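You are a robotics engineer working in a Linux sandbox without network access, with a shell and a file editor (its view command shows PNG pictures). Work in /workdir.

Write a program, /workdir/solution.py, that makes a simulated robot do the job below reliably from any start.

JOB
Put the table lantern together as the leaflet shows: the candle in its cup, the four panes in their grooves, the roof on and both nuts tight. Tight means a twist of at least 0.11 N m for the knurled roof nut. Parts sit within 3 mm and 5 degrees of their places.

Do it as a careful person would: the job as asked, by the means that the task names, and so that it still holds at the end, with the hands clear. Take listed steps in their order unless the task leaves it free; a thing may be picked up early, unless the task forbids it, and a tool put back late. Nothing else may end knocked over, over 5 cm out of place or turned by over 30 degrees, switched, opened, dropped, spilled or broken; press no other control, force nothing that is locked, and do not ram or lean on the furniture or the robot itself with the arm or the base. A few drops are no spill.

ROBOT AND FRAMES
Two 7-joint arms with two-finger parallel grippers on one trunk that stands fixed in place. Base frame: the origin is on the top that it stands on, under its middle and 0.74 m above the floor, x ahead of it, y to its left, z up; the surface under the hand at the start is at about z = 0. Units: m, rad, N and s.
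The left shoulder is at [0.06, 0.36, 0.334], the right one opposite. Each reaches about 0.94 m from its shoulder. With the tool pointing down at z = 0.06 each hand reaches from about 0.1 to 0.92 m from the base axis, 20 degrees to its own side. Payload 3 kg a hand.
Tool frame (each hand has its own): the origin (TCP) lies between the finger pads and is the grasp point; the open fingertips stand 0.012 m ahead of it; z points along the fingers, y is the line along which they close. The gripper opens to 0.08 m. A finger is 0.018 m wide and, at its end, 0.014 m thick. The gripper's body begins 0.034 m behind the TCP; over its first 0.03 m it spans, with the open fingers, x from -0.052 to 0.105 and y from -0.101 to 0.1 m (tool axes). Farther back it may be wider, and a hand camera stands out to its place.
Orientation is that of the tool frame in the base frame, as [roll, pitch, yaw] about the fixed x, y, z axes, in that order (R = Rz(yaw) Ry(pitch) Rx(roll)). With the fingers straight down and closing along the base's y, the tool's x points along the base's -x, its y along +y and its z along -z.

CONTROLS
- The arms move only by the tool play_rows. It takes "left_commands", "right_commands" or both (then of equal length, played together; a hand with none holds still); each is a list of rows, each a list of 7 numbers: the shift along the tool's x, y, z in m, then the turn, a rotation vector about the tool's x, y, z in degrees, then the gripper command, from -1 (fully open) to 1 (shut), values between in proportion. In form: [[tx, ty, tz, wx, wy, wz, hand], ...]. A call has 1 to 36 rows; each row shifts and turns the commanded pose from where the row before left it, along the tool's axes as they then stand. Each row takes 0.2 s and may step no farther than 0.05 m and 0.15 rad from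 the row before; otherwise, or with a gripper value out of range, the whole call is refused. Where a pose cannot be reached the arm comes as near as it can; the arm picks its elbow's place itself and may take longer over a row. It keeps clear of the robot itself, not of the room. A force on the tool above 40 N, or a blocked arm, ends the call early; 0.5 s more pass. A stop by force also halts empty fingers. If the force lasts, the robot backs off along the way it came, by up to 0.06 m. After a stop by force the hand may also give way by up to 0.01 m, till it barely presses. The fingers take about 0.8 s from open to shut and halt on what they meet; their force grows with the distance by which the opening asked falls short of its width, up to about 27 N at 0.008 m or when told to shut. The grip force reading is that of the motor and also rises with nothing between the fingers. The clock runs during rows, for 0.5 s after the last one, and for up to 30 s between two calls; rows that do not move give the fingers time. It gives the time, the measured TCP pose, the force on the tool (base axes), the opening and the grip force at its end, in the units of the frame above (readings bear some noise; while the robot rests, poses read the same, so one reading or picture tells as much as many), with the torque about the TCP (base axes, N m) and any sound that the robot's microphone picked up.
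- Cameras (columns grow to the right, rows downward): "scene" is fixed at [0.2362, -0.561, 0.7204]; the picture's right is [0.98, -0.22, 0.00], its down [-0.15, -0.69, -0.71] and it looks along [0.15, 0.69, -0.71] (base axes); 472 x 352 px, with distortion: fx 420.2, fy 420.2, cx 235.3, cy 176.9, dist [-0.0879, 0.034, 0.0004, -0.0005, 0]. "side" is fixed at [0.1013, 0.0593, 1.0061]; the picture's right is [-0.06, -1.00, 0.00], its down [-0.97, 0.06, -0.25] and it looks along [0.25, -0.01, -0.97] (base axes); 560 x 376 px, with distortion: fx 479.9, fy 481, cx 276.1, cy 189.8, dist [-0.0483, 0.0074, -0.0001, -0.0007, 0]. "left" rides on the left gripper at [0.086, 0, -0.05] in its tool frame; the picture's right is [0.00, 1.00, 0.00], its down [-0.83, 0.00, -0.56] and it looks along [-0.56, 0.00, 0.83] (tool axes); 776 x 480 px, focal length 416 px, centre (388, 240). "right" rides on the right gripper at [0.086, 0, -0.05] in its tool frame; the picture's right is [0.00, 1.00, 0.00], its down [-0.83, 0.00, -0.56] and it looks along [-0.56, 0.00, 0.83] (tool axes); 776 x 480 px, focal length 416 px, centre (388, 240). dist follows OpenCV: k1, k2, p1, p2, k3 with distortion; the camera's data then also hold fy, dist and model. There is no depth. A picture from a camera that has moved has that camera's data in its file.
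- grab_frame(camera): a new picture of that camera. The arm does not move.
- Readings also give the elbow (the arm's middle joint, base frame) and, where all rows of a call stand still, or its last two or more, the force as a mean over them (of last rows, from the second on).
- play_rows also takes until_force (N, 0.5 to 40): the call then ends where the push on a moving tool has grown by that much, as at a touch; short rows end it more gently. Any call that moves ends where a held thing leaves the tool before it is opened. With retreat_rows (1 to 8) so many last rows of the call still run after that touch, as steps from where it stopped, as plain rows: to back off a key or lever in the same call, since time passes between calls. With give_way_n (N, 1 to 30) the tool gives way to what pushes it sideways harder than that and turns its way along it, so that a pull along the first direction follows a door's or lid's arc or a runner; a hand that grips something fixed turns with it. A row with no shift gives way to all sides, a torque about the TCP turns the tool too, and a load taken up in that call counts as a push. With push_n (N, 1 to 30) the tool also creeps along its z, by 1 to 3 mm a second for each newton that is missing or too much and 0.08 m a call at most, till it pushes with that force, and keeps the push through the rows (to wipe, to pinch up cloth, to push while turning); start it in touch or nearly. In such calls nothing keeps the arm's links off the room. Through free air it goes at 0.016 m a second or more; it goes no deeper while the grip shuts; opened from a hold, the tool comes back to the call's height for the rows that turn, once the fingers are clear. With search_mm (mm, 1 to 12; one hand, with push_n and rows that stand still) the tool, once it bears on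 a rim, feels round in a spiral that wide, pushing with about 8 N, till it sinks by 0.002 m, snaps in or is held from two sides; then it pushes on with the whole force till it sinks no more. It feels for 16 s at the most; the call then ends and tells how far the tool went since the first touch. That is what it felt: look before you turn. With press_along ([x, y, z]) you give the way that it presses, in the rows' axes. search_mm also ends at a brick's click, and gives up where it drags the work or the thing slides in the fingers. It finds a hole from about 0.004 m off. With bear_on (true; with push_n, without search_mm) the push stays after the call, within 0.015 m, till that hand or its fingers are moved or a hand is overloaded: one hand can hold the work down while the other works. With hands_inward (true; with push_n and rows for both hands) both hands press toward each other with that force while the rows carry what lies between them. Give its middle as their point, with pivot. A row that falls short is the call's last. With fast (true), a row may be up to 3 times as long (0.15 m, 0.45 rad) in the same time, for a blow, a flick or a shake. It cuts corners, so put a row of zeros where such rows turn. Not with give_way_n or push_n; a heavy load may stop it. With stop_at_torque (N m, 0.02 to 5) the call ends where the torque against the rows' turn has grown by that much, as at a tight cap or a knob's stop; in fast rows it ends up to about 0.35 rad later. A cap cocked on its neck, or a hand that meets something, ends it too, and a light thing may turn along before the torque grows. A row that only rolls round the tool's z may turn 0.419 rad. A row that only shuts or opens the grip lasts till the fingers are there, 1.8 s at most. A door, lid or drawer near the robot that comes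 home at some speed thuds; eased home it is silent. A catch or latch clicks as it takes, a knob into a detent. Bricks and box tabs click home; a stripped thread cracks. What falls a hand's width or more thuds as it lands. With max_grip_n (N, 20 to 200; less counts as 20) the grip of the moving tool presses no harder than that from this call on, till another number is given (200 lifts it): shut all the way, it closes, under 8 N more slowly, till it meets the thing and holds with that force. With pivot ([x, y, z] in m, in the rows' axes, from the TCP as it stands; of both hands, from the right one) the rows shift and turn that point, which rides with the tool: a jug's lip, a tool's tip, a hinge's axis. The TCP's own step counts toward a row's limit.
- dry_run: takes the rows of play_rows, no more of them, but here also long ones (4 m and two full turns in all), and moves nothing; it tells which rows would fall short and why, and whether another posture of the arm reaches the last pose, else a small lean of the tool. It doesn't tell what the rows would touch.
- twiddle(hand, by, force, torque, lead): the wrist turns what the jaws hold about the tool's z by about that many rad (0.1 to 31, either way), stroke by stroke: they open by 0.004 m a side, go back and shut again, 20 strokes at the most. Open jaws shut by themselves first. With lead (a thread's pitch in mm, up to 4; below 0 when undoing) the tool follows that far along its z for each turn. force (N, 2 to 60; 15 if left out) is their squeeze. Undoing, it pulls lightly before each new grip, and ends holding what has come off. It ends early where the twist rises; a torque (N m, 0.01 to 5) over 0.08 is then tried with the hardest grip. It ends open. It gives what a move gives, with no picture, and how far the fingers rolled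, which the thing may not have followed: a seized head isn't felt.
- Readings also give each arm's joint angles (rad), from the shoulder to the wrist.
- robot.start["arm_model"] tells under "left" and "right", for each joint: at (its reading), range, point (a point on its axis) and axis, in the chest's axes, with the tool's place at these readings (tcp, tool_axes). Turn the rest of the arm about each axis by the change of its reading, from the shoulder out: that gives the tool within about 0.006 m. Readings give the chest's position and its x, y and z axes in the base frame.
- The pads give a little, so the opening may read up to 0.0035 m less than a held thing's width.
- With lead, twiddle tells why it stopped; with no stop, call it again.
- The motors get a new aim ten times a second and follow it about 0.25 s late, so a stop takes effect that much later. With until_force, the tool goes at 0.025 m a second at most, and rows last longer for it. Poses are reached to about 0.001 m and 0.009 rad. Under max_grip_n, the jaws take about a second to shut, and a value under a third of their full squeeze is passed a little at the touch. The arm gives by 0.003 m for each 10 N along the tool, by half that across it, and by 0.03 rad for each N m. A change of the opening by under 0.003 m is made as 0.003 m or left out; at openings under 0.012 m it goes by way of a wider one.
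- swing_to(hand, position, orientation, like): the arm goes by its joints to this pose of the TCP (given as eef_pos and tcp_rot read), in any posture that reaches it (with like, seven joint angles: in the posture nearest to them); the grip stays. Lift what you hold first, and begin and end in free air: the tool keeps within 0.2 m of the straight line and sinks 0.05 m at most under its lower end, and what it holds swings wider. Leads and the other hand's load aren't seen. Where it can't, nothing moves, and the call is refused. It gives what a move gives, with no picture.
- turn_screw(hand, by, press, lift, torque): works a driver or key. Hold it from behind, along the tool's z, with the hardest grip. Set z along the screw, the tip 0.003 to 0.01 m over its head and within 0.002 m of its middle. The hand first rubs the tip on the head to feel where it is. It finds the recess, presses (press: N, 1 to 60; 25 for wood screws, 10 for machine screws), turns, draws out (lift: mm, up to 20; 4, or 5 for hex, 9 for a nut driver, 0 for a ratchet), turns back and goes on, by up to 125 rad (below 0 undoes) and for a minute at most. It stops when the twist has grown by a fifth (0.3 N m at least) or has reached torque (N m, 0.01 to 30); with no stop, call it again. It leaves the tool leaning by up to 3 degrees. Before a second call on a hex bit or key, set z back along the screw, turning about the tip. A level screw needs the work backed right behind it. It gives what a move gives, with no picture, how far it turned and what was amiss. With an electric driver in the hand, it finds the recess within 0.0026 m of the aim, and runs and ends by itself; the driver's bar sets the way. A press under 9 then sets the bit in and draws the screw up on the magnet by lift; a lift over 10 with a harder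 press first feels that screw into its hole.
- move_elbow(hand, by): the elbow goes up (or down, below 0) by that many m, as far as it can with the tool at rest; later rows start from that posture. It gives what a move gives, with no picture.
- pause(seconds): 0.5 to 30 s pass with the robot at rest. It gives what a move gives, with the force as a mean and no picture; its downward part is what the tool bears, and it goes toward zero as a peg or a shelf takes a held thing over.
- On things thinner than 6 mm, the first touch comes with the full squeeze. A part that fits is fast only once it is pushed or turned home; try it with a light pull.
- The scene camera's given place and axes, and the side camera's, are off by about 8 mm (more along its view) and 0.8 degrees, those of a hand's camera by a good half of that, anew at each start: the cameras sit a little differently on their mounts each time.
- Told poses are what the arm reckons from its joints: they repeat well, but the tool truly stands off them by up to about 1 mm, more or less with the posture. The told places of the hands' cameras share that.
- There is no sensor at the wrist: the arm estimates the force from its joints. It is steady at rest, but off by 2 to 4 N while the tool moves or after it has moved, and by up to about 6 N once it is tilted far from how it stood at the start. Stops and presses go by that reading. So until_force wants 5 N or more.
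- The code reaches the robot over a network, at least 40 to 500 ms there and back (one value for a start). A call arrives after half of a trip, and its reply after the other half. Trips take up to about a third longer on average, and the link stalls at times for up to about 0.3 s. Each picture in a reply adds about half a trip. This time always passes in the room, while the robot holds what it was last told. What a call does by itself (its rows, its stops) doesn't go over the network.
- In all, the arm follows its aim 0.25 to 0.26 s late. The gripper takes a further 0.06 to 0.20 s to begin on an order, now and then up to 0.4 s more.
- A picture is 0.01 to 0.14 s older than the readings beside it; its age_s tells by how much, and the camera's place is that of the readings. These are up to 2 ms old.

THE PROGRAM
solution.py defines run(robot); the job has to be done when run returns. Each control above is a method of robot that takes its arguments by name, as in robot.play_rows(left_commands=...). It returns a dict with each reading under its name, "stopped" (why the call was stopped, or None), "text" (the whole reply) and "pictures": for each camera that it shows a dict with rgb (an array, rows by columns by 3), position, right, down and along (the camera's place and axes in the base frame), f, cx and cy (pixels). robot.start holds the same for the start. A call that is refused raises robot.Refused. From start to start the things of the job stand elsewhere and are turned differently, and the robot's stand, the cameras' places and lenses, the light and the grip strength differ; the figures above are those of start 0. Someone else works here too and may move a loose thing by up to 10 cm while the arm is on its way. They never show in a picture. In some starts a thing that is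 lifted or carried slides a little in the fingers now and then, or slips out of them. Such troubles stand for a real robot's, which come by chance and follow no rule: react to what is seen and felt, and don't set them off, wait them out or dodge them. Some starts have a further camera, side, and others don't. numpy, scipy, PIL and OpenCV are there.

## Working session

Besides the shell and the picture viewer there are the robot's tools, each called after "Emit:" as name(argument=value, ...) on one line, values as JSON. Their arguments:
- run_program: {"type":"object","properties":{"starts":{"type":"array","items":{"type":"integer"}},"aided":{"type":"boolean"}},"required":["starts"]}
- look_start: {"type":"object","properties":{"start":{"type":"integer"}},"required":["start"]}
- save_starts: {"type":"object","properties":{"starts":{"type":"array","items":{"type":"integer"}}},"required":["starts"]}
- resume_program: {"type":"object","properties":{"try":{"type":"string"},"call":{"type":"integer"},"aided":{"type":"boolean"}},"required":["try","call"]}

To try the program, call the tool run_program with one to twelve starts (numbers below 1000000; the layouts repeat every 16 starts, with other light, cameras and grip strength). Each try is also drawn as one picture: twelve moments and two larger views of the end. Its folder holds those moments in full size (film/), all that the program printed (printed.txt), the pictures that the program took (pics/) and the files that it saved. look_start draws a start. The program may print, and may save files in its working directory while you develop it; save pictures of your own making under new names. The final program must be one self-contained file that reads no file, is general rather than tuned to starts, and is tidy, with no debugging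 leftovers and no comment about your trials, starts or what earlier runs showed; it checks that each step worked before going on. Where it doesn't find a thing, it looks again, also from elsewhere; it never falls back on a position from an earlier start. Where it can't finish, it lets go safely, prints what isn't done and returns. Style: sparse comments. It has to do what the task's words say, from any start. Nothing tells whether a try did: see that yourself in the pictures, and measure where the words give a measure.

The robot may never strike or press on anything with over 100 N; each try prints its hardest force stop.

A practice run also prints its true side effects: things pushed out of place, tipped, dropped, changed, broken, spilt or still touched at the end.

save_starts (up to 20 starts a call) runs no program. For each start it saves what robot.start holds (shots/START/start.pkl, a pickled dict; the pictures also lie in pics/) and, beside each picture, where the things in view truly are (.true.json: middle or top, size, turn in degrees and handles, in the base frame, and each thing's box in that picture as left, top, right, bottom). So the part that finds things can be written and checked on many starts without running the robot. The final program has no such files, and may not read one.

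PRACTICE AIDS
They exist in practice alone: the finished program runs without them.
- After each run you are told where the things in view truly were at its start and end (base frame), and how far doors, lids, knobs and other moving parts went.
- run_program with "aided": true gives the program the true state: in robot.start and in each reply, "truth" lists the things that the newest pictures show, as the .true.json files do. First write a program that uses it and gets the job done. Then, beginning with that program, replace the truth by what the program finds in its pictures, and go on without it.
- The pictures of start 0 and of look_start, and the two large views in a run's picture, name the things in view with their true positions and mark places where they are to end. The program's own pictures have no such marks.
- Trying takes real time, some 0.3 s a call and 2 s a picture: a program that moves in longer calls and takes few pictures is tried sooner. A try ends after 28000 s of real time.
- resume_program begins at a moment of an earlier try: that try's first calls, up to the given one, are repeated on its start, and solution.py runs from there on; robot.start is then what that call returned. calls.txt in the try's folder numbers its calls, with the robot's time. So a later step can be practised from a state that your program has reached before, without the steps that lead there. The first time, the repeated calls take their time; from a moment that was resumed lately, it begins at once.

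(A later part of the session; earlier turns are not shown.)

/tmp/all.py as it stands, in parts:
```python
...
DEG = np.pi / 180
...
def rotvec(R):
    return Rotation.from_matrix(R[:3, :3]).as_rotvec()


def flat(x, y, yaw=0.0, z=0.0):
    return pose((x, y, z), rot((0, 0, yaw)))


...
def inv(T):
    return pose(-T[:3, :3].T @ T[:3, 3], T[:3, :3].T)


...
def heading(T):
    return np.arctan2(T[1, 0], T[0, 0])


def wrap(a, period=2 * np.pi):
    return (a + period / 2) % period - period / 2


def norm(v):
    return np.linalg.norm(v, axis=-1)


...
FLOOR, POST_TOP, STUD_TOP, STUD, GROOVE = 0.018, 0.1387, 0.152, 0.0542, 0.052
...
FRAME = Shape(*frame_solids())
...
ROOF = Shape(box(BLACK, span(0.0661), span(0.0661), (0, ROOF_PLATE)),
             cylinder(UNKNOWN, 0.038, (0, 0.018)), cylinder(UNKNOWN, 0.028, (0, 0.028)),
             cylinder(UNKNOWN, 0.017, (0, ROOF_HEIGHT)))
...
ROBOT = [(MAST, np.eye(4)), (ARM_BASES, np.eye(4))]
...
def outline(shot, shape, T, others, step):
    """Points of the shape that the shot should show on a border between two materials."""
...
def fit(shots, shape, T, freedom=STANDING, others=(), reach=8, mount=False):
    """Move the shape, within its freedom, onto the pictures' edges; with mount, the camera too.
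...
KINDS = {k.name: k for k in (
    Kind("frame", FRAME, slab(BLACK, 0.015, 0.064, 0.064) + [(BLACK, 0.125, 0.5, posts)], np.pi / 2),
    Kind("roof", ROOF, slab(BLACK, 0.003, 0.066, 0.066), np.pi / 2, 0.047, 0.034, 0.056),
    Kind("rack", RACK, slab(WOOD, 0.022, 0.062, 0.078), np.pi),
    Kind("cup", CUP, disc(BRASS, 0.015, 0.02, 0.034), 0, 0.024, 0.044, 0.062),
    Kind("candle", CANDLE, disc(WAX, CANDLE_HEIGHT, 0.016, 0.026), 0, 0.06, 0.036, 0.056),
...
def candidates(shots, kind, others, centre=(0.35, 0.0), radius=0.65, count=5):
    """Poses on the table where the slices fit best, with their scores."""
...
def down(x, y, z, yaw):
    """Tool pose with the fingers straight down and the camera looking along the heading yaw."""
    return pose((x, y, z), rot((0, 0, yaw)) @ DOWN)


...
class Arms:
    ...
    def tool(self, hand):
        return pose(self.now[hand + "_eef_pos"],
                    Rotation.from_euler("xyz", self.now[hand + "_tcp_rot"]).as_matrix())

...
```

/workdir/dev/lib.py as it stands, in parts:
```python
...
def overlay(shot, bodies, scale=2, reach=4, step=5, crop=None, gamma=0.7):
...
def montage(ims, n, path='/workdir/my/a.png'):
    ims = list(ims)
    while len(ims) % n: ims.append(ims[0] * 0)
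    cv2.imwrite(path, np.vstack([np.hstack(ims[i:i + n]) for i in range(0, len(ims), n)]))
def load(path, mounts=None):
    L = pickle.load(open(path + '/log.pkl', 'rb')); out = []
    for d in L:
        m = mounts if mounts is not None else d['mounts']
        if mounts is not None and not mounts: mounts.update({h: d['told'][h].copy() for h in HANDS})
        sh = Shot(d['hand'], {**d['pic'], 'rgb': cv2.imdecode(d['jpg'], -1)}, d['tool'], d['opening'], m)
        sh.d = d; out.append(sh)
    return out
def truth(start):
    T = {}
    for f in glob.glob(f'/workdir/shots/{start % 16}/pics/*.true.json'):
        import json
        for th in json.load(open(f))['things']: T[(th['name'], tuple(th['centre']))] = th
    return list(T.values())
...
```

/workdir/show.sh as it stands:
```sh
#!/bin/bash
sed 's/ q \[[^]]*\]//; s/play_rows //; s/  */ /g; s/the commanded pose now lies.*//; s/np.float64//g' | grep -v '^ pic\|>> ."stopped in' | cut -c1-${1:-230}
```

```bash
cd /workdir && cat dev/lib.py dev/v3.py dev/v4.py dev/t4.py dev/t7.py; ls runs shots; cat shots/0/*/*.true.json 2>/dev/null | head -50; ls shots/0 shots/0/pics; nproc; free -g
```

```text
import glob, os, pickle, sys
_d = os.path.dirname(os.path.abspath(__file__))
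def dbg(*a): print(*a)
open('/tmp/all.py', 'w').write(''.join(open(_f).read() for _f in sorted(glob.glob(_d + '/p[0-9]*.py'))))
exec(compile(open('/tmp/all.py').read(), '/tmp/all.py', 'exec'))
np.set_printoptions(precision=2, suppress=True, linewidth=200)
TOLD = {'left': pose(np.array([84.7, -1.25, -50.35]) * MM, Rotation.from_euler('xyz', [-34.2, 0, 90], degrees=True).as_matrix()),
        'right': pose(np.array([86.15, 0.2, -50.75]) * MM, Rotation.from_euler('xyz', [-34.2, 0, 90], degrees=True).as_matrix())}
def campose(p):
    C = np.column_stack([p['right'], p['down'], p['along']]); U, _, V = np.linalg.svd(C)
    return pose(p['position'], U @ V)
def load_old(path, mounts):
    out = {}
    for d in pickle.load(open(path, 'rb')):
        if d['cam'] in HANDS:
            out[d['tag']] = Shot(d['cam'], d, campose(d) @ inv(TOLD[d['cam']]), d['state'][d['cam'] + '_opening'], mounts)
    return out
def picture(shot, gamma=0.7):
    return (np.clip(shot.rgb * shot.table / 255, 0, 1) ** gamma * 255).astype(np.uint8)[:, :, ::-1].copy()
def overlay(shot, bodies, scale=2, reach=4, step=5, crop=None, gamma=0.7):
    im = cv2.resize(picture(shot, gamma), None, fx=scale, fy=scale, interpolation=cv2.INTER_CUBIC)
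    alluv = []
    for i, (shape, T) in enumerate(bodies):
        pts = outline(shot, shape, T, bodies[:i] + bodies[i + 1:], step)
        off = find_edges(shot, pts, reach)
        alluv.append(pts['uv'])
        for uv, o in zip(pts['uv'], off):
            c = (0, 0, 255) if np.isnan(o) else (0, 255, 0) if abs(o) < 1 else (255, 255, 0)
            cv2.circle(im, tuple(np.round(((uv + 0.5) * scale - 0.5) * 16).astype(int)), 16, c, -1, cv2.LINE_AA, 4)
    if crop:
        uv = np.vstack(alluv); c = ((uv.min(0) + uv.max(0)) / 2 * scale) if len(uv) else np.array(im.shape[1::-1]) / 2
        im = cv2.getRectSubPix(im, crop, (float(round(c[0])), float(round(c[1]))))
    return im
def montage(ims, n, path='/workdir/my/a.png'):
    ims = list(ims)
    while len(ims) % n: ims.append(ims[0] * 0)
    cv2.imwrite(path, np.vstack([np.hstack(ims[i:i + n]) for i in range(0, len(ims), n)]))
def load(path, mounts=None):
    L = pickle.load(open(path + '/log.pkl', 'rb')); out = []
    for d in L:
        m = mounts if mounts is not None else d['mounts']
        if mounts is not None and not mounts: mounts.update({h: d['told'][h].copy() for h in HANDS})
        sh = Shot(d['hand'], {**d['pic'], 'rgb': cv2.imdecode(d['jpg'], -1)}, d['tool'], d['opening'], m)
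        sh.d = d; out.append(sh)
    return out
def truth(start):
    T = {}
    for f in glob.glob(f'/workdir/shots/{start % 16}/pics/*.true.json'):
        import json
        for th in json.load(open(f))['things']: T[(th['name'], tuple(th['centre']))] = th
    return list(T.values())
def plot(x, curves, marks=(), title='', size=(420, 220), lim=(-0.2, 1.6)):
    im = np.full((size[1], size[0], 3), 255, np.uint8)
    X = lambda v: (np.asarray(v) - x[0]) / (x[-1] - x[0]) * size[0]; Y = lambda v: (lim[1] - np.asarray(v)) / (lim[1] - lim[0]) * size[1]
    for y in np.arange(0, lim[1], 0.5): cv2.line(im, (0, int(Y(y))), (size[0], int(Y(y))), (220, 220, 220))
    for m in marks: cv2.line(im, (int(X(m)), 0), (int(X(m)), size[1]), (0, 200, 200))
    for c, col in zip(curves, ((0, 0, 255), (0, 160, 0), (255, 0, 0), (0, 0, 0), (200, 0, 200))):
        cv2.polylines(im, [np.column_stack([X(x), Y(c)]).astype(np.int32)], False, col)
    cv2.putText(im, title, (5, 15), 0, 0.5, (0, 0, 0)); im[:, -1] = im[-1] = 0
    return im
from lib import *
S=load(sys.argv[1]); ids=[int(a) for a in sys.argv[2:]]
ims=[]
for i in ids:
    im=picture(S[i]); cv2.putText(im,str(i),(5,20),0,0.7,(0,255,0),2); ims.append(im)
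montage(ims,2)
from lib import *
S=load('../runs/008_start0')
K=KINDS['pane']
H0=inv(down(0,0,K.height,0))
ims=[]
for i in (33,35,36,42,44,45,51,53,54,60,62,63):
    s=S[i]
    T,sh=fit([s],PANE,s.tool@H0,freedom=(1e-6,0.002,1e-6,0.02,1e-6,0.02),reach=6)
    w=-PANE_WIDTH/2
    P=np.vstack([np.linspace((w,0,-0.06),(w,0,PANE_HEIGHT),300),np.linspace((w,0,PANE_HEIGHT),(w+0.04,0,PANE_HEIGHT),100)])
    uv=s.project(apply(T,P)); rows=np.arange(10,420.)
    col=np.interp(rows,uv[:,1],uv[:,0])
    rgb=s.sample(np.stack([np.column_stack([col+k,rows]) for k in(-1.5,0,1.5)])).mean(0)
    ims.append(plot(rows,[*rgb.T,rgb@TELLS[AMBER]],[s.project(apply(T,p))[1] for p in ((w,0,0),(w,0,PANE_HEIGHT))],f'{i} {sh:.2f}'))
montage(ims,3)
def run(robot):
    J = Job(robot); A = J.arms
    try:
        J.survey()
        snap(J, 'survey')
        get = lambda n: [t for t in J.things if t.kind.name == n]
        th = get('roof')[0]
        J.use('left'); A.swing('left', tipped(down(*th.T[:2, 3], TRAVEL, 0), 12 * DEG)); sh = [A.look('left')]
        J.refit(th, sh)
        hs = [holes_shown(sh, th.T @ flat(0, 0, a)) for a in (0, np.pi / 2)]; dbg('holes', hs)
        th.T = th.T @ flat(0, 0, np.argmax(hs) * np.pi / 2)
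        hand, held, seat = J.pick(th); J.place(th, hand, held, seat, STUD_TOP - POST_TOP)
        if A.tool(hand)[2, 3] > POST_TOP + th.kind.height + 0.003: return
        J.release(th, hand, seat)
        snap(J, 'roof')
        th = get('nut')[0]
        hand, held, seat = J.pick(th)
        J.arms.swing(hand, overhead(J.frame.T @ seat @ inv(held))); A.look(hand)
        A.go(hand, back(J.frame.T @ seat @ inv(held), 0.018)); A.look(hand)
        A.call('pause', seconds=0.5)
        snap(J, 'nut', hand=hand, held=held, seat=seat)
    except Setback as e:
        dbg(e); print(e)
    finally:
        save_log()
def run(robot):
    J, X = restore(robot, STATE); A = J.arms
    hand, held, seat = X['hand'], X['held'], X['seat']
    A.robot.n = 190
    out = []
    M = lambda: A.now[hand + '_torque'][2]
    def truth():
        A.look(hand); return [t['yaw'] for t in LOG[-1]['truth'] if ('nut' in t['name'] and t['centre'][2] > 0.1)]
    def weigh(tag):
        m1, o = M(), A.opening(hand); A.jaws(hand, 0.028); m0 = M(); y = truth(); A.jaws(hand, 0); m2 = M()
        out.append(f"{tag} {heading(A.tool(hand) @ pose(R=DOWN)) / DEG:.1f} M{m1 - m0:.2f},{m2 - m0:.2f} o{o * 1000:.1f} {y}")
    spin = lambda T, a: T @ flat(0, 0, a * DEG)
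    try:
        A.aim[hand] = G = A.tool(hand)
        for k in range(11):
            A.move(hand, spin(A.aim[hand], 2), turn=0.01); weigh('+2')
        for turn, fast in ((0.03, False), (0.1, False), (0.4, False), (0.4, False), (0.44, True)):
            A.jaws(hand, 0.028); A.move(hand, G, turn=0.4); A.jaws(hand, 0)
            A.move(hand, spin(G, 50), turn=turn, **({'fast': True} if fast else {})); weigh(f'\n{turn}')
        for thr in (0.3, 0.4, 0.5, 0.6):
            res = []
            for k in range(3):
                A.jaws(hand, 0.028); A.move(hand, G, turn=0.4); A.jaws(hand, 0)
                st = A.move(hand, spin(G, 80), turn=0.1, stop_at_torque=thr); res.append(round(gap(A.tool(hand), G)[1] / DEG))
            out.append(f'\n{thr} {res} {truth()}')
    except Setback as e:
        dbg(e); print(e)
    finally:
        save_log(); print(' | '.join(out))
runs:
002_start0
003_start0
004_start0
004_start11
005_start6
006_start6
007_start1
007_start11
008_start0
009_start0
010_start0
011_start0
012_start0
013_start0
014_start0
015_start0
016_start0
017_start0
018_start0
019_start0
020_start0

shots:
0
1
10
11
12
13
14
15
2
3
4
5
6
7
8
9
{"time_s": 0.0, "things": [{"name": "candle cup", "centre": [0.334, 0.145, 0.013], "size": [0.044, 0.044, 0.026], "yaw": -138.0, "tilt": 0, "foot_top_z": [0.0, 0.026]}, {"name": "lantern candle", "centre": [0.454, 0.104, 0.039], "size": [0.036, 0.036, 0.078], "yaw": 139.0, "tilt": 0, "foot_top_z": [0.0, 0.078]}, {"name": "amber pane", "centre": [0.341, -0.192, 0.065], "size": [0.097, 0.003, 0.119], "yaw": -88.0, "tilt": 2, "foot_top_z": [0.005, 0.124]}, {"name": "amber pane", "centre": [0.38, -0.19, 0.065], "size": [0.097, 0.003, 0.119], "yaw": -88.0, "tilt": 2, "foot_top_z": [0.005, 0.124]}, {"name": "amber pane", "centre":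 [0.42, -0.188, 0.065], "size": [0.097, 0.003, 0.119], "yaw": -88.0, "tilt": 2, "foot_top_z": [0.005, 0.124]}, {"name": "amber pane", "centre": [0.464, -0.186, 0.065], "size": [0.097, 0.003, 0.119], "yaw": -88.0, "tilt": 2, "foot_top_z": [0.005, 0.124]}, {"name": "lantern roof", "centre": [0.329, 0.342, 0.029], "size": [0.132, 0.132, 0.057], "yaw": -148.0, "tilt": 0, "foot_top_z": [0.0, 0.057]}, {"name": "knurled roof nut", "centre": [0.212, 0.108, 0.007], "size": [0.02, 0.019, 0.014], "yaw": -120.0, "tilt": 0, "foot_top_z": [0.0, 0.014]}, {"name": "knurled roof nut", "centre": [0.351, 0.067, 0.007], "size": [0.02, 0.019, 0.014], "yaw": 14.0, "tilt": 0, "foot_top_z": [0.0, 0.014]}, {"name": "pane rack", "centre": [0.402, -0.189, 0.013], "size": [0.124, 0.156, 0.025], "yaw": -88.0, "tilt": 0, "foot_top_z": [0.0, 0.025]}, {"name": "leaflet", "centre": [0.631, 0.049, 0.133], "size": [0.42, 0.193, 0.265], "yaw": -84.0, "tilt": 0, "foot_top_z": [0.0, 0.265], "box": [0, 47, 323, 480]}, {"name": "ashtray", "centre": [0.687, 0.502, 0.018], "size": [0.106, 0.106, 0.036], "yaw": -85.0, "tilt": 0, "foot_top_z": [0.0, 0.036], "box": [512, 198, 647, 312]}, {"name": "lantern frame", "centre": [0.345, -0.032, 0.076], "size": [0.128, 0.128, 0.152], "yaw": -85.0, "tilt": 0, "foot_top_z": [0.0, 0.152]}]}{"time_s": 0.0, "things": [{"name": "candle cup", "centre": [0.334, 0.145, 0.013], "size": [0.044, 0.044, 0.026], "yaw": -138.0, "tilt": 0, "foot_top_z": [0.0, 0.026]}, {"name": "lantern candle", "centre": [0.454, 0.104, 0.039], "size": [0.036, 0.036, 0.078], "yaw": 139.0, "tilt": 0, "foot_top_z": [0.0, 0.078]}, {"name": "amber pane", "centre": [0.341, -0.192, 0.065], "size": [0.097, 0.003, 0.119], "yaw": -88.0, "tilt": 2, "foot_top_z": [0.005, 0.124]}, {"name": "amber pane", "centre": [0.38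, -0.19, 0.065], "size": [0.097, 0.003, 0.119], "yaw": -88.0, "tilt": 2, "foot_top_z": [0.005, 0.124]}, {"name": "amber pane", "centre": [0.42, -0.188, 0.065], "size": [0.097, 0.003, 0.119], "yaw": -88.0, "tilt": 2, "foot_top_z": [0.005, 0.124]}, {"name": "amber pane", "centre": [0.464, -0.186, 0.065], "size": [0.097, 0.003, 0.119], "yaw": -88.0, "tilt": 2, "foot_top_z": [0.005, 0.124]}, {"name": "lantern roof", "centre": [0.329, 0.342, 0.029], "size": [0.132, 0.132, 0.057], "yaw": -148.0, "tilt": 0, "foot_top_z": [0.0, 0.057]}, {"name": "knurled roof nut", "centre": [0.212, 0.108, 0.007], "size": [0.02, 0.019, 0.014], "yaw": -120.0, "tilt": 0, "foot_top_z": [0.0, 0.014]}, {"name": "knurled roof nut", "centre": [0.351, 0.067, 0.007], "size": [0.02, 0.019, 0.014], "yaw": 14.0, "tilt": 0, "foot_top_z": [0.0, 0.014]}, {"name": "pane rack", "centre": [0.402, -0.189, 0.013], "size": [0.124, 0.156, 0.025], "yaw": -88.0, "tilt": 0, "foot_top_z": [0.0, 0.025]}, {"name": "leaflet", "centre": [0.631, 0.049, 0.133], "size": [0.42, 0.193, 0.265], "yaw": -84.0, "tilt": 0, "foot_top_z": [0.0, 0.265], "box": [434, 46, 776, 480]}, {"name": "ashtray", "centre": [0.687, 0.502, 0.018], "size": [0.106, 0.106, 0.036], "yaw": -85.0, "tilt": 0, "foot_top_z": [0.0, 0.036]}, {"name": "lantern frame", "centre": [0.345, -0.032, 0.076], "size": [0.128, 0.128, 0.152], "yaw": -85.0, "tilt": 0, "foot_top_z": [0.0, 0.152]}]}{"time_s": 0.0, "things": [{"name": "candle cup", "centre": [0.334, 0.145, 0.013], "size": [0.044, 0.044, 0.026], "yaw": -138.0, "tilt": 0, "foot_top_z": [0.0, 0.026], "box": [198, 165, 218, 185]}, {"name": "lantern candle", "centre": [0.454, 0.104, 0.039], "size": [0.036, 0.036, 0.078], "yaw": 139.0, "tilt": 0, "foot_top_z": [0.0, 0.078], "box": [255, 154, 271, 189]}, {"name": "amber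 pane", "centre": [0.341, -0.192, 0.065], "size": [0.097, 0.003, 0.119], "yaw": -88.0, "tilt": 2, "foot_top_z": [0.005, 0.124], "box": [234, 246, 252, 326]}, {"name": "amber pane", "centre": [0.38, -0.19, 0.065], "size": [0.097, 0.003, 0.119], "yaw": -88.0, "tilt": 2, "foot_top_z": [0.005, 0.124], "box": [256, 242, 277, 320]}, {"name": "amber pane", "centre": [0.42, -0.188, 0.065], "size": [0.097, 0.003, 0.119], "yaw": -88.0, "tilt": 2, "foot_top_z": [0.005, 0.124], "box": [277, 237, 301, 315]}, {"name": "amber pane", "centre": [0.464, -0.186, 0.065], "size": [0.097, 0.003, 0.119], "yaw": -88.0, "tilt": 2, "foot_top_z": [0.005, 0.124], "box": [297, 232, 329, 310]}, {"name": "lantern roof", "centre": [0.329, 0.342, 0.029], "size": [0.132, 0.132, 0.057], "yaw": -148.0, "tilt": 0, "foot_top_z": [0.0, 0.057], "box": [160, 107, 229, 152]}, {"name": "knurled roof nut", "centre": [0.212, 0.108, 0.007], "size": [0.02, 0.019, 0.014], "yaw": -120.0, "tilt": 0, "foot_top_z": [0.0, 0.014], "box": [153, 191, 162, 202]}, {"name": "knurled roof nut", "centre": [0.351, 0.067, 0.007], "size": [0.02, 0.019, 0.014], "yaw": 14.0, "tilt": 0, "foot_top_z": [0.0, 0.014], "box": [217, 195, 226, 205]}, {"name": "pane rack", "centre": [0.402, -0.189, 0.013], "size": [0.124, 0.156, 0.025], "yaw": -88.0, "tilt": 0, "foot_top_z": [0.0, 0.025], "box": [226, 257, 329, 341]}, {"name": "leaflet", "centre": [0.631, 0.049, 0.133], "size": [0.42, 0.193, 0.265], "yaw": -84.0, "tilt": 0, "foot_top_z": [0.0, 0.265], "box": [269, 69, 430, 275]}, {"name": "ashtray", "centre": [0.687, 0.502, 0.018], "size": [0.106, 0.106, 0.036], "yaw": -85.0, "tilt": 0, "foot_top_z": [0.0, 0.036], "box": [284, 63, 318, 91]}, {"name": "lantern frame", "centre": [0.345, -0.032, 0.076], "size": [0.128, 0.128, 0.152], "yaw": -85.0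, "tilt": 0, "foot_top_z": [0.0, 0.152], "box": [188, 166, 268, 270]}]}{"time_s": 0.0, "things": [{"name": "candle cup", "centre": [0.334, 0.145, 0.013], "size": [0.044, 0.044, 0.026], "yaw": -138.0, "tilt": 0, "foot_top_z": [0.0, 0.026], "box": [220, 192, 241, 215]}, {"name": "lantern candle", "centre": [0.454, 0.104, 0.039], "size": [0.036, 0.036, 0.078], "yaw": 139.0, "tilt": 0, "foot_top_z": [0.0, 0.078], "box": [237, 131, 256, 158]}, {"name": "amber pane", "centre": [0.341, -0.192, 0.065], "size": [0.097, 0.003, 0.119], "yaw": -88.0, "tilt": 2, "foot_top_z": [0.005, 0.124], "box": [366, 176, 425, 193]}, {"name": "amber pane", "centre": [0.38, -0.19, 0.065], "size": [0.097, 0.003, 0.119], "yaw": -88.0, "tilt": 2, "foot_top_z": [0.005, 0.124], "box": [363, 156, 422, 175]}, {"name": "amber pane", "centre": [0.42, -0.188, 0.065], "size": [0.097, 0.003, 0.119], "yaw": -88.0, "tilt": 2, "foot_top_z": [0.005, 0.124], "box": [360, 137, 419, 158]}, {"name": "amber pane", "centre": [0.464, -0.186, 0.065], "size": [0.097, 0.003, 0.119], "yaw": -88.0, "tilt": 2, "foot_top_z": [0.005, 0.124], "box": [358, 114, 415, 140]}, {"name": "lantern roof", "centre": [0.329, 0.342, 0.029], "size": [0.132, 0.132, 0.057], "yaw": -148.0, "tilt": 0, "foot_top_z": [0.0, 0.057], "box": [98, 171, 183, 255]}, {"name": "knurled roof nut", "centre": [0.212, 0.108, 0.007], "size": [0.02, 0.019, 0.014], "yaw": -120.0, "tilt": 0, "foot_top_z": [0.0, 0.014], "box": [246, 255, 256, 265]}, {"name": "knurled roof nut", "centre": [0.351, 0.067, 0.007], "size": [0.02, 0.019, 0.014], "yaw": 14.0, "tilt": 0, "foot_top_z": [0.0, 0.014], "box": [263, 190, 272, 200]}, {"name": "pane rack", "centre": [0.402, -0.189, 0.013], "size": [0.124, 0.156, 0.025], "yaw": -88.0, "tilt": 0, "foot_top_z": [0.0, 0.025], "box":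 [350, 128, 419, 204]}, {"name": "leaflet", "centre": [0.631, 0.049, 0.133], "size": [0.42, 0.193, 0.265], "yaw": -84.0, "tilt": 0, "foot_top_z": [0.0, 0.265], "box": [146, -4, 372, 129]}, {"name": "ashtray", "centre": [0.687, 0.502, 0.018], "size": [0.106, 0.106, 0.036], "yaw": -85.0, "tilt": 0, "foot_top_z": [0.0, 0.036]}, {"name": "lantern frame", "centre": [0.345, -0.032, 0.076], "size": [0.128, 0.128, 0.152], "yaw": -85.0, "tilt": 0, "foot_top_z": [0.0, 0.152], "box": [279, 143, 356, 229]}]}shots/0:
pics
start.pkl

shots/0/pics:
000_left.json
000_left.png
000_left.true.json
000_right.json
000_right.png
000_right.true.json
000_scene.json
000_scene.png
000_scene.true.json
000_side.json
000_side.png
000_side.true.json
2
               total        used        free      shared  buff/cache   available
Mem:               3           0           3           0           0           3
Swap:              0           0           0
```

View /workdir/start0/pics/000_scene.png

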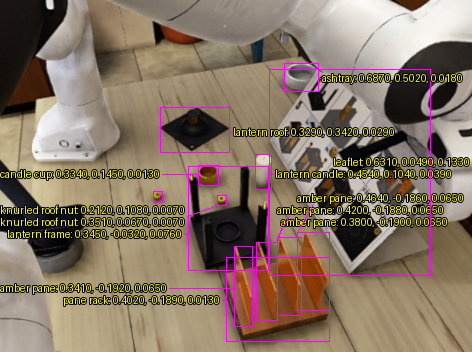

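```bash
cd /workdir/dev && cat > l1.py <<'EOF'
from lib import *
for s in range(16):
    T=truth(s); out=[]
    for t in sorted(T,key=lambda t:t['name']):
        if t['name']=='amber pane': continue
        out.append(f"{t['name'].split()[-1]} {t['centre'][0]*1000:.0f},{t['centre'][1]*1000:.0f}" + (f"@{t['yaw']:.0f}" if t['name'].split()[-1] in('frame','rack','leaflet','roof') else ''))
    print(s,' | '.join(out), [t['tilt'] for t in T if t['name']=='amber pane'])
EOF
python3 l1.py; cat ../runs/008_start0/debug.txt | ../show.sh 200 | sed -n 60,125p
```

```text
0 ashtray 687,502 | cup 334,145 | nut 212,108 | nut 351,67 | candle 454,104 | frame 345,-32@-85 | roof 329,342@-148 | leaflet 631,49@-84 | rack 402,-189@-88 [2, 2, 2, 2]
1 cup 298,99 | nut 410,243 | nut 226,-229 | candle 90,-139 | frame 335,-163@-86 | roof 118,176@113 | leaflet 648,-131@-69 | rack 302,-353@-104 [2, 2, 2, 2]
2 cup 388,-184 | nut 140,9 | nut 88,-16 | candle 215,141 | roof 392,211@-129 | leaflet 633,-94@-88 | rack 263,-332@-105 | sign 737,-541 [2, 2, 2, 2]
3 cup 126,-213 | nut 220,86 | nut 382,206 | candle 486,-224 | frame 306,-175@-96 | roof 333,9@24 | leaflet 664,-195@-99 | rack 374,-363@-104 [2, 2, 2, 2]
4 cup 207,-309 | nut 261,-69 | nut 340,92 | candle 181,-23 | frame 325,-188@-95 | roof 451,-25@-59 | leaflet 690,-189@-98 | rack 419,-365@-88 [2, 2, 2, 2]
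5 ashtray 724,552 | cup 138,74 | nut 154,133 | nut 247,320 | candle 495,37 | frame 331,55@-90 | roof 464,203@2 | leaflet 697,70@-90 [2, 2, 2, 2]
6 ashtray 664,378 | cup 189,-193 | nut 289,204 | nut 394,232 | candle 230,161 | frame 337,-165@-83 | roof 431,28@117 | leaflet 667,-75@-80 | rack 469,-336@-58 [2, 2, 2, 2]
7 cup 109,-3 | nut 396,-30 | nut 164,169 | candle 97,200 | frame 289,-65@-84 | roof 322,176@-72 | leaflet 617,-51@-81 | rack 370,-203@-83 | sign 726,-524 [2, 2, 2, 2]
8 cup 393,65 | nut 99,107 | nut 238,319 | candle 383,187 | frame 336,-98@-85 | roof 259,128@-83 | leaflet 656,-10@-98 | rack 264,-324@-106 [2, 2, 2, 2]
9 ashtray 669,554 | cup 488,61 | nut 193,133 | nut 237,336 | candle 216,-5 | frame 341,12@-83 | roof 388,283@-1 | leaflet 663,133@-78 | sign 787,-439 [2, 2, 2, 2]
10 cup 109,15 | nut 366,-35 | nut 170,-62 | candle 144,-227 | frame 264,-128@-88 | roof 273,130@-88 | leaflet 562,-54@-103 | rack 293,-317@-109 | sign 672,-613 [2, 2, 2, 2]
11 cup 454,-128 | nut -6,78 | nut 162,55 | candle 382,10 | frame 298,-105@-50 | roof 211,228@-168 | leaflet 589,55@-55 | rack 393,-325@-34 [2, 2, 2, 2]
12 ashtray 620,464 | cup 429,-130 | nut 243,255 | nut 57,123 | candle 214,87 | roof 353,176@90 | leaflet 617,10@-80 | rack 269,-270@-89 [2, 2, 2, 2]
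13 cup 453,-126 | nut 247,248 | nut 432,-30 | candle 216,86 | frame 332,-57@-91 | roof 393,204@111 | leaflet 668,-119@-81 | rack 226,-250@-99 [2, 2, 2, 2]
14 cup 468,-23 | nut 272,131 | nut 262,180 | candle 453,101 | frame 310,-12@-90 | roof 339,362@102 | leaflet 656,94@-95 | rack 403,-233@-81 | sign 704,-509 [2, 2, 2, 2]
15 ashtray 640,517 | cup 352,427 | nut 253,331 | nut 330,225 | candle 330,109 | frame 310,-24@-83 | roof 115,159@39 | leaflet 618,-54@-96 | rack 350,-251@-76 [2, 2, 2, 2]
 [43 83.9] left p [334.2 144.8 24.8] r [ 0.04 -0.14 -44.78] F [ 0.2 -1. 2.6] M [0.08, -0.07, 0.13] open 0.0435 27.0 
 [45 85.5] left p [333.5 145. 54.9] r [ 0.04 -0.14 -44.78] F [ 0. -0.1 -0.9] M [0.1, -0.08, -0.09] open 0.0435 26.9 
 [46 88.0] left p [334. 144.3 321.2] r [ 0.09 -0.04 -44.78] F [ 0.1 -0.3 -2.2] M [0.13, 0.02, -0.2] open 0.0435 26.9 
 [48 89.9] swing_to left p [344.5 -32.6 319.6] r [ 0.17 -0.15 -84.43] F [1.1 0. 0.1] M [0.06, 0.16, 0.0] open 0.0435 26.7 
refit frame [344.44 -32.72 -0. ] 95.33 moved [ 0.19 -0.8 -0. ] 0.97
 [50 93.0] left p [343.9 -32.3 56.5] r [ 0.03 -0.11 -84.43] F [ 0.1 0.2 -0.1] M [-0.04, -0.04, 0.07] open 0.0435 27.2 
refit frame [344.62 -32.72 -0. ] 95.35 moved [ 0.18 0. -0. ] 0.8
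 [52 94.9] left p [344.4 -32.6 53.3] r [ -0.06 -0.12 -84.37] F [0.4 0.4 0.5] M [-0.01, 0.14, 0.07] open 0.0435 26.7 
aim [344.62 -32.72 42. ]
 [53 96.8] left {'until_force': 8} p [345.1 -33.2 45.3] r [ -0.06 -0.12 -84.37] F [ 1. -1.4 1.4] M [0.22, 0.15, 0.05] open 0.0435 27.3 
 [54 97.8] left {'until_force': 8} p [345. -33.1 42.5] r [ -0.06 -0.12 -84.37] F [ 0.5 -1.5 4.9] M [0.19, 0.1, 0.12] open 0.0435 27.1 
short by [-0.42 0.34 -0.5 ] None
 [56 99.8] left p [345. -33.1 42.5] r [ -0.06 -0.12 -84.37] F [ 0.4 -1.3 1.6] M [0.15, 0.05, 0.11] open 0.0564 0.2 
 [57 101.1] left p [344.2 -32.7 70. ] r [ -0.06 -0.12 -84.37] F [ 1. -1.3 0.2] M [0.19, 0.03, -0.08] open 0.0564 0.1 
 [58 103.5] left p [344.2 -32.4 321. ] r [ -0.14 -0.21 -84.37] F [-0.3 0.2 0.2] M [0.05, -0.05, -0.05] open 0.0564 0.0 
plan candle 60 [((0.81), 'left', 15, 180), ((1.03), 'left', 0, 180), ((1.27), 'left', -135, 180)]
 [60 107.1] swing_to left p [452.6 104.3 319.9] r [-0.09 -0.01 15.22] F [-1. -3.2 0.9] M [0.27, -0.32, 0.03] open 0.0564 0.1 
 [61 108.1] left p [452.7 104.4 319.8] r [-0.02 -0. 14.99] F [-0.9 -3.2 0.8] M [0.27, -0.32, 0.04] open 0.0564 0.1 
refit candle [453.04 103.57 0. ] 0.0 moved [-0.13 -0.63 -0. ] 0.78
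 [63 110.8] left p [453.5 103.1 109.6] r [-0.02 -0. 15.1 ] F [-0.4 -1.3 1.3] M [0.17, -0.09, 0.07] open 0.0564 0.1 
refit candle [453.65 103.75 -0. ] -0.0 moved [ 0.61 0.18 -0. ] 0.75
 [65 112.0] left p [453.7 104.1 99.8] r [-0.02 -0. 14.99] F [-0.4 -1.8 2.2] M [0.18, -0.13, 0.06] open 0.0564 0.2 
 [66 114.5] left {'until_force': 10} p [454.1 103.5 59.8] r [-0.02 -0. 14.99] F [-0.9 -0.5 2.4] M [0.11, -0.15, 0.13] open 0.0564 0.0 
 [68 116.5] left p [454.1 103.6 59.9] r [-0.09 -0.01 14.99] F [-0.9 -0.4 2.3] M [0.11, -0.15, 0.13] open 0.0353 27.0 
 [70 118.2] left p [453.7 103.8 89.7] r [-0.02 -0. 14.99] F [-0.3 -0.5 -1.2] M [0.1, -0.1, -0.16] open 0.0353 27.3 
 [71 120.5] left p [453.5 103.9 320.4] r [-0.02 -0. 14.99] F [-0.5 -0.7 -0.7] M [0.04, -0.08, -0.15] open 0.0353 27.0 
 [73 123.6] swing_to left p [344.5 -33. 319.8] r [ 0.17 -0.15 -84.32] F [0. 0.2 0.1] M [0.1, 0.05, -0.07] open 0.0353 27.2 
refit frame [344.52 -32.74 -0. ] 95.32 moved [-0.1 -0.03 -0. ] 0.98
 [75 126.5] left p [344.7 -33.1 113. ] r [ 0.17 -0.15 -84.83] F [-0.1 -0.2 0.5] M [-0.06, -0.03, 0.01] open 0.0353 27.0 
refit frame [344.62 -32.72 -0. ] 95.35 moved [ 0.1 0.02 -0. ] 0.78
 [77 128.4] left p [344.5 -33. 109.2] r [ 0.17 -0.15 -84.83] F [ 0.4 -0.7 1. ] M [0.0, -0.04, 0.1] open 0.0353 27.0 
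aim [344.62 -32.72 81. ]
 [78 130.3] left {'until_force': 8} p [344.4 -33.3 101. ] r [ 0.17 -0.15 -84.83] F [ 0. -1.9 1. ] M [0.31, -0.09, 0.11] open 0.0353 26.8 
 [79 132.5] left {'until_force': 8} p [344.7 -33.2 81.8] r [ 0.07 -0.07 -84.83] F [ 0. -0.5 2.6] M [0.11, -0.05, 0.18] open 0.0353 27.0 stopped in row 6 (left hand): the force on the tool changed by a
short by [-0.48 0.04 -0.8 ] stopped in row 6 (left hand): the force on the tool changed by as much as was asked; 
 [81 134.2] left p [344.7 -33.2 81.7] r [ 0.07 -0.07 -84.83] F [ 0. -0.6 2.1] M [0.11, -0.06, 0.18] open 0.0483 0.0 
 [82 135.5] left p [344.4 -32.4 111.8] r [ 0.07 -0.07 -84.83] F [-0.2 -1.5 -0.8] M [0.14, -0.09, -0.14] open 0.0483 0.0 
 [83 137.6] left p [344.3 -32.7 320. ] r [ 0.07 -0.07 -84.83] F [ 0. -1.6 -2. ] M [0.18, -0.09, 0.0] open 0.0483 0.1 
plan pane 19 [((1.92), 'left', -87, -90), ((1.92), 'left', -87, 90), ((1.92), 'left', -87, 0)]
 [85 140.2] swing_to left p [ 464.1 -185.1 319.7] r [ -0.16 0.16 -86.95] F [-0.4 0.3 1.1] M [-0.09, 0.07, -0.03] open 0.0483 0.1 
 [86 141.7] left p [ 464. -185. 319.8] r [ -0.25 0.06 -86.95] F [-0.4 0.4 1.2] M [-0.09, 0.08, -0.03] open 0.0243 0.0 
refit rack [ 402.1 -189.82 0. ] 92.53 moved [-1.51 -1.86 0. ] 1.0
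 [88 143.9] left p [ 461.9 -187.6 162.4] r [ -0.16 0.16 -87.52] F [-0.4 -0.2 1.5] M [0.14, 0.01, 0.05] open 0.0243 0.1 
refit rack [ 402.3 -191.47 0. ] 92.49 moved [ 0.2 -1.65 0. ] 0.73
 [90 145.2] left p [ 461.9 -188.7 152.2] r [ -0.16 0.16 -87.52] F [ 0.9 -1.4 2.1] M [0.14, 0.14, 0.12] open 0.0243 0.0 
 [91 147.5] left {'until_force': 10} p [ 462.2 -188.6 112.3] r [ -0.16 0.16 -87.52] F [-0.6 -0.3 2.2] M [0.09, -0.16, 0.14] open 0.0243 0.1 
 [93 149.1] left p [ 462.2 -188.6 112.4] r [ -0.16 0.16 -87.52] F [-0.5 -0.3 2.5] M [0.08, -0.16, 0.13] open 0.003 27.3 
 [95 150.6] left p [ 461.9 -188. 142.4] r [ -0.16 0.16 -87.52] F [-0.7 -1. -1.2] M [0.19, -0.13, -0.03] open 0.003 26.6 
 [96 152.4] left p [ 461.2 -188.4 320.5] r [ -0.08 0.25 -87.52] F [-0.7 -1. -1.1] M [0.18, -0.06, -0.05] open 0.003 27.0 
 [98 155.6] swing_to left p [349.5 -84.1 320.5] r [ 0.01 -0.14 -174.61] F [ 0.8 -1.8 -0.6] M [0.29, -0.1, 0.03] open 0.003 27.4 
refit frame [344.2 -32.51 -0. ] 95.34 moved [-0.42 0.21 -0. ] 0.94
 [100 157.6] left p [349.1 -84.3 253.8] r [ 0.01 -0.14 -174.5 ] F [ 0.3 -0.8 -0.8] M [0.13, -0.05, -0.03] open 0.003 27.5 
refit frame [344.34 -32.47 -0.01] 95.36 moved [ 0.14 0.05 -0. ] 0.96
 [102 159.3] left p [349.3 -84.2 249.9] r [ 0.01 -0.14 -174.5 ] F [-0.2 -0.9 0.1] M [0.09, -0.05, 0.04] open 0.003 27.0 
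aim [349.2 -84.24 124.99]
 [103 161.2] left {'until_force': 8} p [349.9 -85. 244.8] r [ 0.43 0.07 -174.38] F [-1.9 0.1 6.4] M [0.12, -0.22, 0.15] open 0.003 27.1 
 [104 162.4] left {'until_force': 8} p [349.1 -84.5 244.4] r [ 0.43 0.07 -174.5 ] F [-0.4 -1.4 1.6] M [0.09, -0.09, -0.02] open 0.003 26.8 stopped in row 3 (left hand): the force on the tool changed b
short by [ -0.12 0.25 -119.41] stopped in row 3 (left hand): the force on the tool changed by as much as was asked; 
 [106 164.1] left p [349.1 -84.5 244.3] r [ 0.43 0.07 -174.5 ] F [ 0. -1.3 0.7] M [0.09, -0.04, -0.02] open 0.015 0.1 
 [107 165.6] left p [349.5 -84.2 274.6] r [ 0.43 0.07 -174.5 ] F [-1.1 -0.4 -1. ] M [0.15, -0.13, -0.11] open 0.015 0.0 
 [108 166.7] left p [349.6 -83.8 320.9] r [ -0.18 0.03 -174.5 ] F [-0.5 -0.4 0.3] M [0.09, -0.09, -0.03] open 0.015 0.0 
plan pane 4 [((2.24), 'right', 92, 90), ((2.24), 'right', 92, -90), ((2.24), 'right', 92, 0)]
 [110 170.5] swing_to left p [359.5 389.6 749.8] r [-0.21 -0.17 0.21] F [ 0.8 -1.4 0.8] M [0.35, 0.05, -0.01] open 0.015 0.0 
 [111 173.4] swing_to right p [ 422.2 -190.8 319.3] r [-0.07 0.12 92.28] F [ 0.3 -1.9 0.3] M [0.34, -0.1, 0.39] open 0.08 0.1 
 [112 174.9] right p [ 422.3 -190.9 319.4] r [-0.07 0.12 92.74] F [ 0.4 -1.9 0.5] M [0.35, -0.08, 0.4] open 0.0243 0.1 
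refit rack [ 401.8 -187.86 0. ] 92.47 moved [-0.5 3.62 0. ] 1.0
```

```bash
cd /workdir/dev && cat > l2.py <<'EOF'
from lib import *
S=load('../runs/008_start0')
print(' '.join(f"{i}{s.hand[0]}:{'/'.join(str(int(v)) for v in s.table)}" for i,s in enumerate(S)))
import time
s=S[17]
T=flat(0.3445,-0.0327,95.3*DEG)
t=time.time(); print(fit([s],FRAME,T,others=ROBOT)[1], time.time()-t)
t=time.time(); print(len(candidates([s],KINDS['frame'],ROBOT,centre=T[:2,3],radius=0.13)), time.time()-t)
t=time.time(); print(len(candidates([s],KINDS['nut'],ROBOT,centre=T[:2,3],radius=0.13)), time.time()-t)
print(S[17].d['truth'][0])
for s in (0,2,11):
    st=pickle.load(open(f'../shots/{s}/start.pkl','rb')); print(st['chest position'], st['arm_model']['left']['range'], st['left_joint angles'])
EOF
python3 l2.py; cat ../runs/020_start0/printed.txt | head -c 2500
```

```text
0l:145/126/101 1l:146/125/101 2l:127/109/87 3l:140/121/96 4l:163/141/112 5l:148/128/103 6r:153/140/112 7r:131/117/94 8r:123/109/88 9r:141/126/101 10r:132/119/96 11r:133/119/95 12l:138/118/94 13l:130/112/91 14l:116/101/84 15l:106/92/76 16l:153/132/105 17l:154/133/105 18l:116/99/78 19l:125/107/85 20l:153/132/104 21l:142/121/96 22l:116/100/80 23l:117/100/82 24l:114/98/79 25l:143/123/98 26l:140/121/97 27l:134/115/92 28l:131/112/90 29l:141/121/96 30l:143/123/96 31l:137/117/91 32l:137/116/89 33l:125/106/81 34l:148/127/99 35l:156/135/107 36l:138/119/94 37l:146/125/99 38l:146/126/100 39r:139/124/100 40r:136/121/96 41r:117/104/81 42r:131/116/91 43r:137/123/99 44r:142/127/104 45r:140/125/103 46r:126/113/93 47r:142/128/104 48r:131/118/94 49r:131/117/94 50r:135/121/97 51r:132/117/94 52r:147/131/106 53r:131/117/95 54r:141/126/102 55r:120/106/84 56r:129/116/93 57r:147/132/106 58r:127/113/91 59r:119/106/86 60r:133/119/96 61r:136/122/98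 62r:150/135/109 63r:130/116/93 64r:130/117/95 65r:130/116/93
0.9739413680781759 0.302595853805542
2 0.2502748966217041
5 0.05776405334472656
{'name': 'candle cup', 'centre': [0.344, -0.031, 0.309], 'size': [0.044, 0.044, 0.026], 'yaw': -178.0, 'tilt': 0, 'foot_top_z': [0.295, 0.322]}
[-0.0, 0.0001, 0.3341] [[-2.86234, 2.86234], [-1.72788, 1.72788], [-2.86234, 2.86234], [0.10472, 3.03687], [-2.86234, 2.86234], [-0.57596, 3.12414], [-3.64774, 2.07694]] [0.052, -0.12, 0.002, 2.375, 0.0, 0.887, 0.054]
[-0.0, 0.0001, 0.3339] [[-2.86234, 2.86234], [-1.72788, 1.72788], [-2.86234, 2.86234], [0.10472, 3.03687], [-2.86234, 2.86234], [-0.57596, 3.12414], [-3.64774, 2.07694]] [0.527, 0.415, -0.009, 1.499, 0.003, 1.227, 0.518]
[-0.0001, 0.0, 0.3341] [[-2.86234, 2.86234], [-1.72788, 1.72788], [-2.86234, 2.86234], [0.10472, 3.03687], [-2.86234, 2.86234], [-0.57596, 3.12414], [-3.64774, 2.07694]] [0.538, 0.29, 0.056, 1.778, -0.019, 1.073, 0.6]
+2 -176.2 M0.03,0.01 o18.4 [-33.0] | +2 -178.6 M0.18,0.06 o18.4 [-35.0] | +2 179.3 M0.13,0.04 o18.4 [-36.0] | +2 177.8 M0.17,0.06 o18.4 [-37.0] | +2 175.3 M0.18,-0.05 o18.4 [-39.0] | +2 173.7 M0.15,-0.05 o18.4 [-40.0] | +2 171.4 M0.17,0.06 o18.4 [-42.0] | +2 169.6 M0.26,0.04 o18.6 [-43.0] | +2 167.6 M0.28,0.04 o18.6 [-43.0] | +2 165.4 M0.19,-0.01 o18.8 [-43.0] | +2 163.3 M0.23,0.04 o18.8 [-43.0] | 
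0.03 135.3 M0.13,0.01 o18.4 [-44.0] | 
0.1 135.6 M0.16,-0.04 o18.6 [-44.0] | 
0.4 135.5 M0.02,-0.03 o18.6 [-44.0] | 
0.4 135.4 M0.15,0.06 o18.6 [-44.0] | 
0.44 135.5 M0.02,0.01 o18.6 [-44.0] | 
0.3 [80, 63, 18] [-45.0] | 
0.4 [80, 80, 80] [-46.0] | 
0.5 [80, 80, 80] [-47.0] | 
0.6 [80, 80, 80] [-47.0]
```

```bash
cd /workdir/dev && cat > l3.py <<'EOF'
from lib import *
def test(run, name, ids, Tf=None, roof=False):
    S=load('../runs/'+run); K=KINDS[name]
    H0=inv(down(0,0,K.height,0))
    for i in ids:
        s=S[i]
        tr=[t for t in s.d['truth'] if name in t['name'].split()[-1]]
        tr=min(tr,key=lambda t:norm(np.array(t['centre'])-s.tool[:3,3]))
        H=H0
        if name=='roof':
            H=H0@flat(0,0,wrap(tr['yaw']*DEG-heading(s.tool@H0),np.pi/2))
        others=[(FRAME,flat(0.3445,-0.0327,95.3*DEG))]
        if roof: others.append((ROOF,flat(0.3445,-0.0327,95.3*DEG,POST_TOP)))
        out=[]
        for fr in ((0.002,0.002,0.003,0.03,0.03,0.03),(0.002,0.002,1e-5,1e-5,1e-5,0.03)):
            T,sh=fit([s],K.shape,s.tool@H,freedom=fr,others=others,reach=12)
            D=inv(s.tool@H)@T
            out.append(f"{D[:3,3]*1000} {rotvec(D)/DEG} {sh:.2f}")
        print(name,i,s.d['tag'][-12:],len(outline(s,K.shape,T,others,5)['uv']),' || '.join(out), 'z',round(s.tool[2,3]*1000))
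test('008_start0','cup',range(14,20))
test('008_start0','candle',range(23,29))
for r in ('012_start0','013_start0'):
    print([(i,s.d['tag'],round(s.tool[2,3]*1000)) for i,s in enumerate(load('../runs/'+r))])
EOF
python3 l3.py
```

```text
cup 14 le>/run/pick 168 [-0.24 -0.1  -0.06] [-0.03  1.07 -0.  ] 0.85 || [-0.03 -0.09 -0.  ] [0. 0. 0.] 0.88 z 25
cup 15 le>/run/pick 163 [-0.09 -0.21 -0.22] [-0.13  0.84 -0.  ] 0.79 || [-0.04 -0.19 -0.  ] [-0.  0. -0.] 0.76 z 25
cup 16 le>/run/pick 161 [-0.26 -0.11 -0.11] [ 0.17  1.35 -0.  ] 0.85 || [ 0.02 -0.11 -0.  ] [ 0.  0. -0.] 0.77 z 321
cup 17 e>/run/place 162 [-0.52 -0.2   0.23] [-0.13  1.33 -0.  ] 0.78 || [-0.01 -0.18  0.  ] [-0.  0. -0.] 0.77 z 320
cup 18 e>/run/place 170 [-0.89 -0.21  0.26] [-0.05 -0.72  0.  ] 0.52 || [-0.37 -0.13  0.  ] [-0. -0.  0.] 0.49 z 57
cup 19 e>/run/place 169 [-1.21 -0.22  0.41] [-0.09 -0.63  0.  ] 0.39 || [-0.13 -0.19  0.  ] [-0. -0.  0.] 0.32 z 43
candle 23 le>/run/pick 165 [-0.53  0.09  3.26] [0.02 0.01 0.  ] 0.83 || [0.54 0.16 0.  ] [ 0. -0.  0.] 0.62 z 60
candle 24 le>/run/pick 158 [-0.5   0.12  3.25] [0.27 0.03 0.  ] 0.80 || [1.35 0.35 0.  ] [ 0.  0. -0.] 0.59 z 60
candle 25 le>/run/pick 158 [-0.57  0.16  3.28] [0.3  0.08 0.  ] 0.63 || [1.18 0.29 0.  ] [ 0.  0. -0.] 0.46 z 320
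candle 26 e>/run/place 157 [ 0.12 -0.1   2.4 ] [ 0.08 -0.62  0.  ] 0.34 || [ 1.52 -0.35  0.  ] [ 0. -0. -0.] 0.29 z 320
candle 27 e>/run/place 160 [-0.62  0.07  3.28] [ 0.22 -0.02  0.  ] 0.45 || [ 0.82 -0.26  0.  ] [ 0. -0.  0.] 0.29 z 113
candle 28 e>/run/place 165 [-0.77 -0.01 -0.  ] [0.14 0.19 0.  ] 0.25 || [-0.55 -0.13 -0.  ] [ 0.  0. -0.] 0.25 z 82
[(0, '_run_code/<module>/run', 320), (1, '<module>/run/pick', 320), (2, '<module>/run/pick', 97), (3, '<module>/run/pick', 47), (4, '<module>/run/pick', 47), (5, '<module>/run/pick', 320), (6, '<module>/run/place', 320), (7, '<module>/run/place', 207), (8, '<module>/run/place', 185), (9, '<module>/run/release', 320)]
[(0, '<module>/run/pick', 320), (1, '<module>/run/pick', 65), (2, '<module>/run/pick', 16), (3, '<module>/run/pick', 16), (4, '<module>/run/pick', 321), (5, '_run_code/<module>/run', 320), (6, '_run_code/<module>/run', 175)]
```

```bash
cd /workdir/dev && cat > l4.py <<'EOF'
from lib import *
S=load('../runs/008_start0')
ims=[]
F=(FRAME,flat(0.3445,-0.0327,95.3*DEG))
for name,ids in (('cup',(16,18)),('candle',(25,26,27))):
    K=KINDS[name]; H=inv(down(0,0,K.height,0))
    for i in ids:
        s=S[i]; ims.append(overlay(s,[(K.shape,s.tool@H)],scale=1.5,crop=(560,460)))
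s=load('../runs/013_start0')[6]; K=KINDS['nut']; ims.append(overlay(s,[(K.shape,s.tool@inv(down(0,0,K.height,0)))],scale=1.5,crop=(560,460)))
montage(ims,3)
EOF
python3 l4.py
```

```text
(no output)
```

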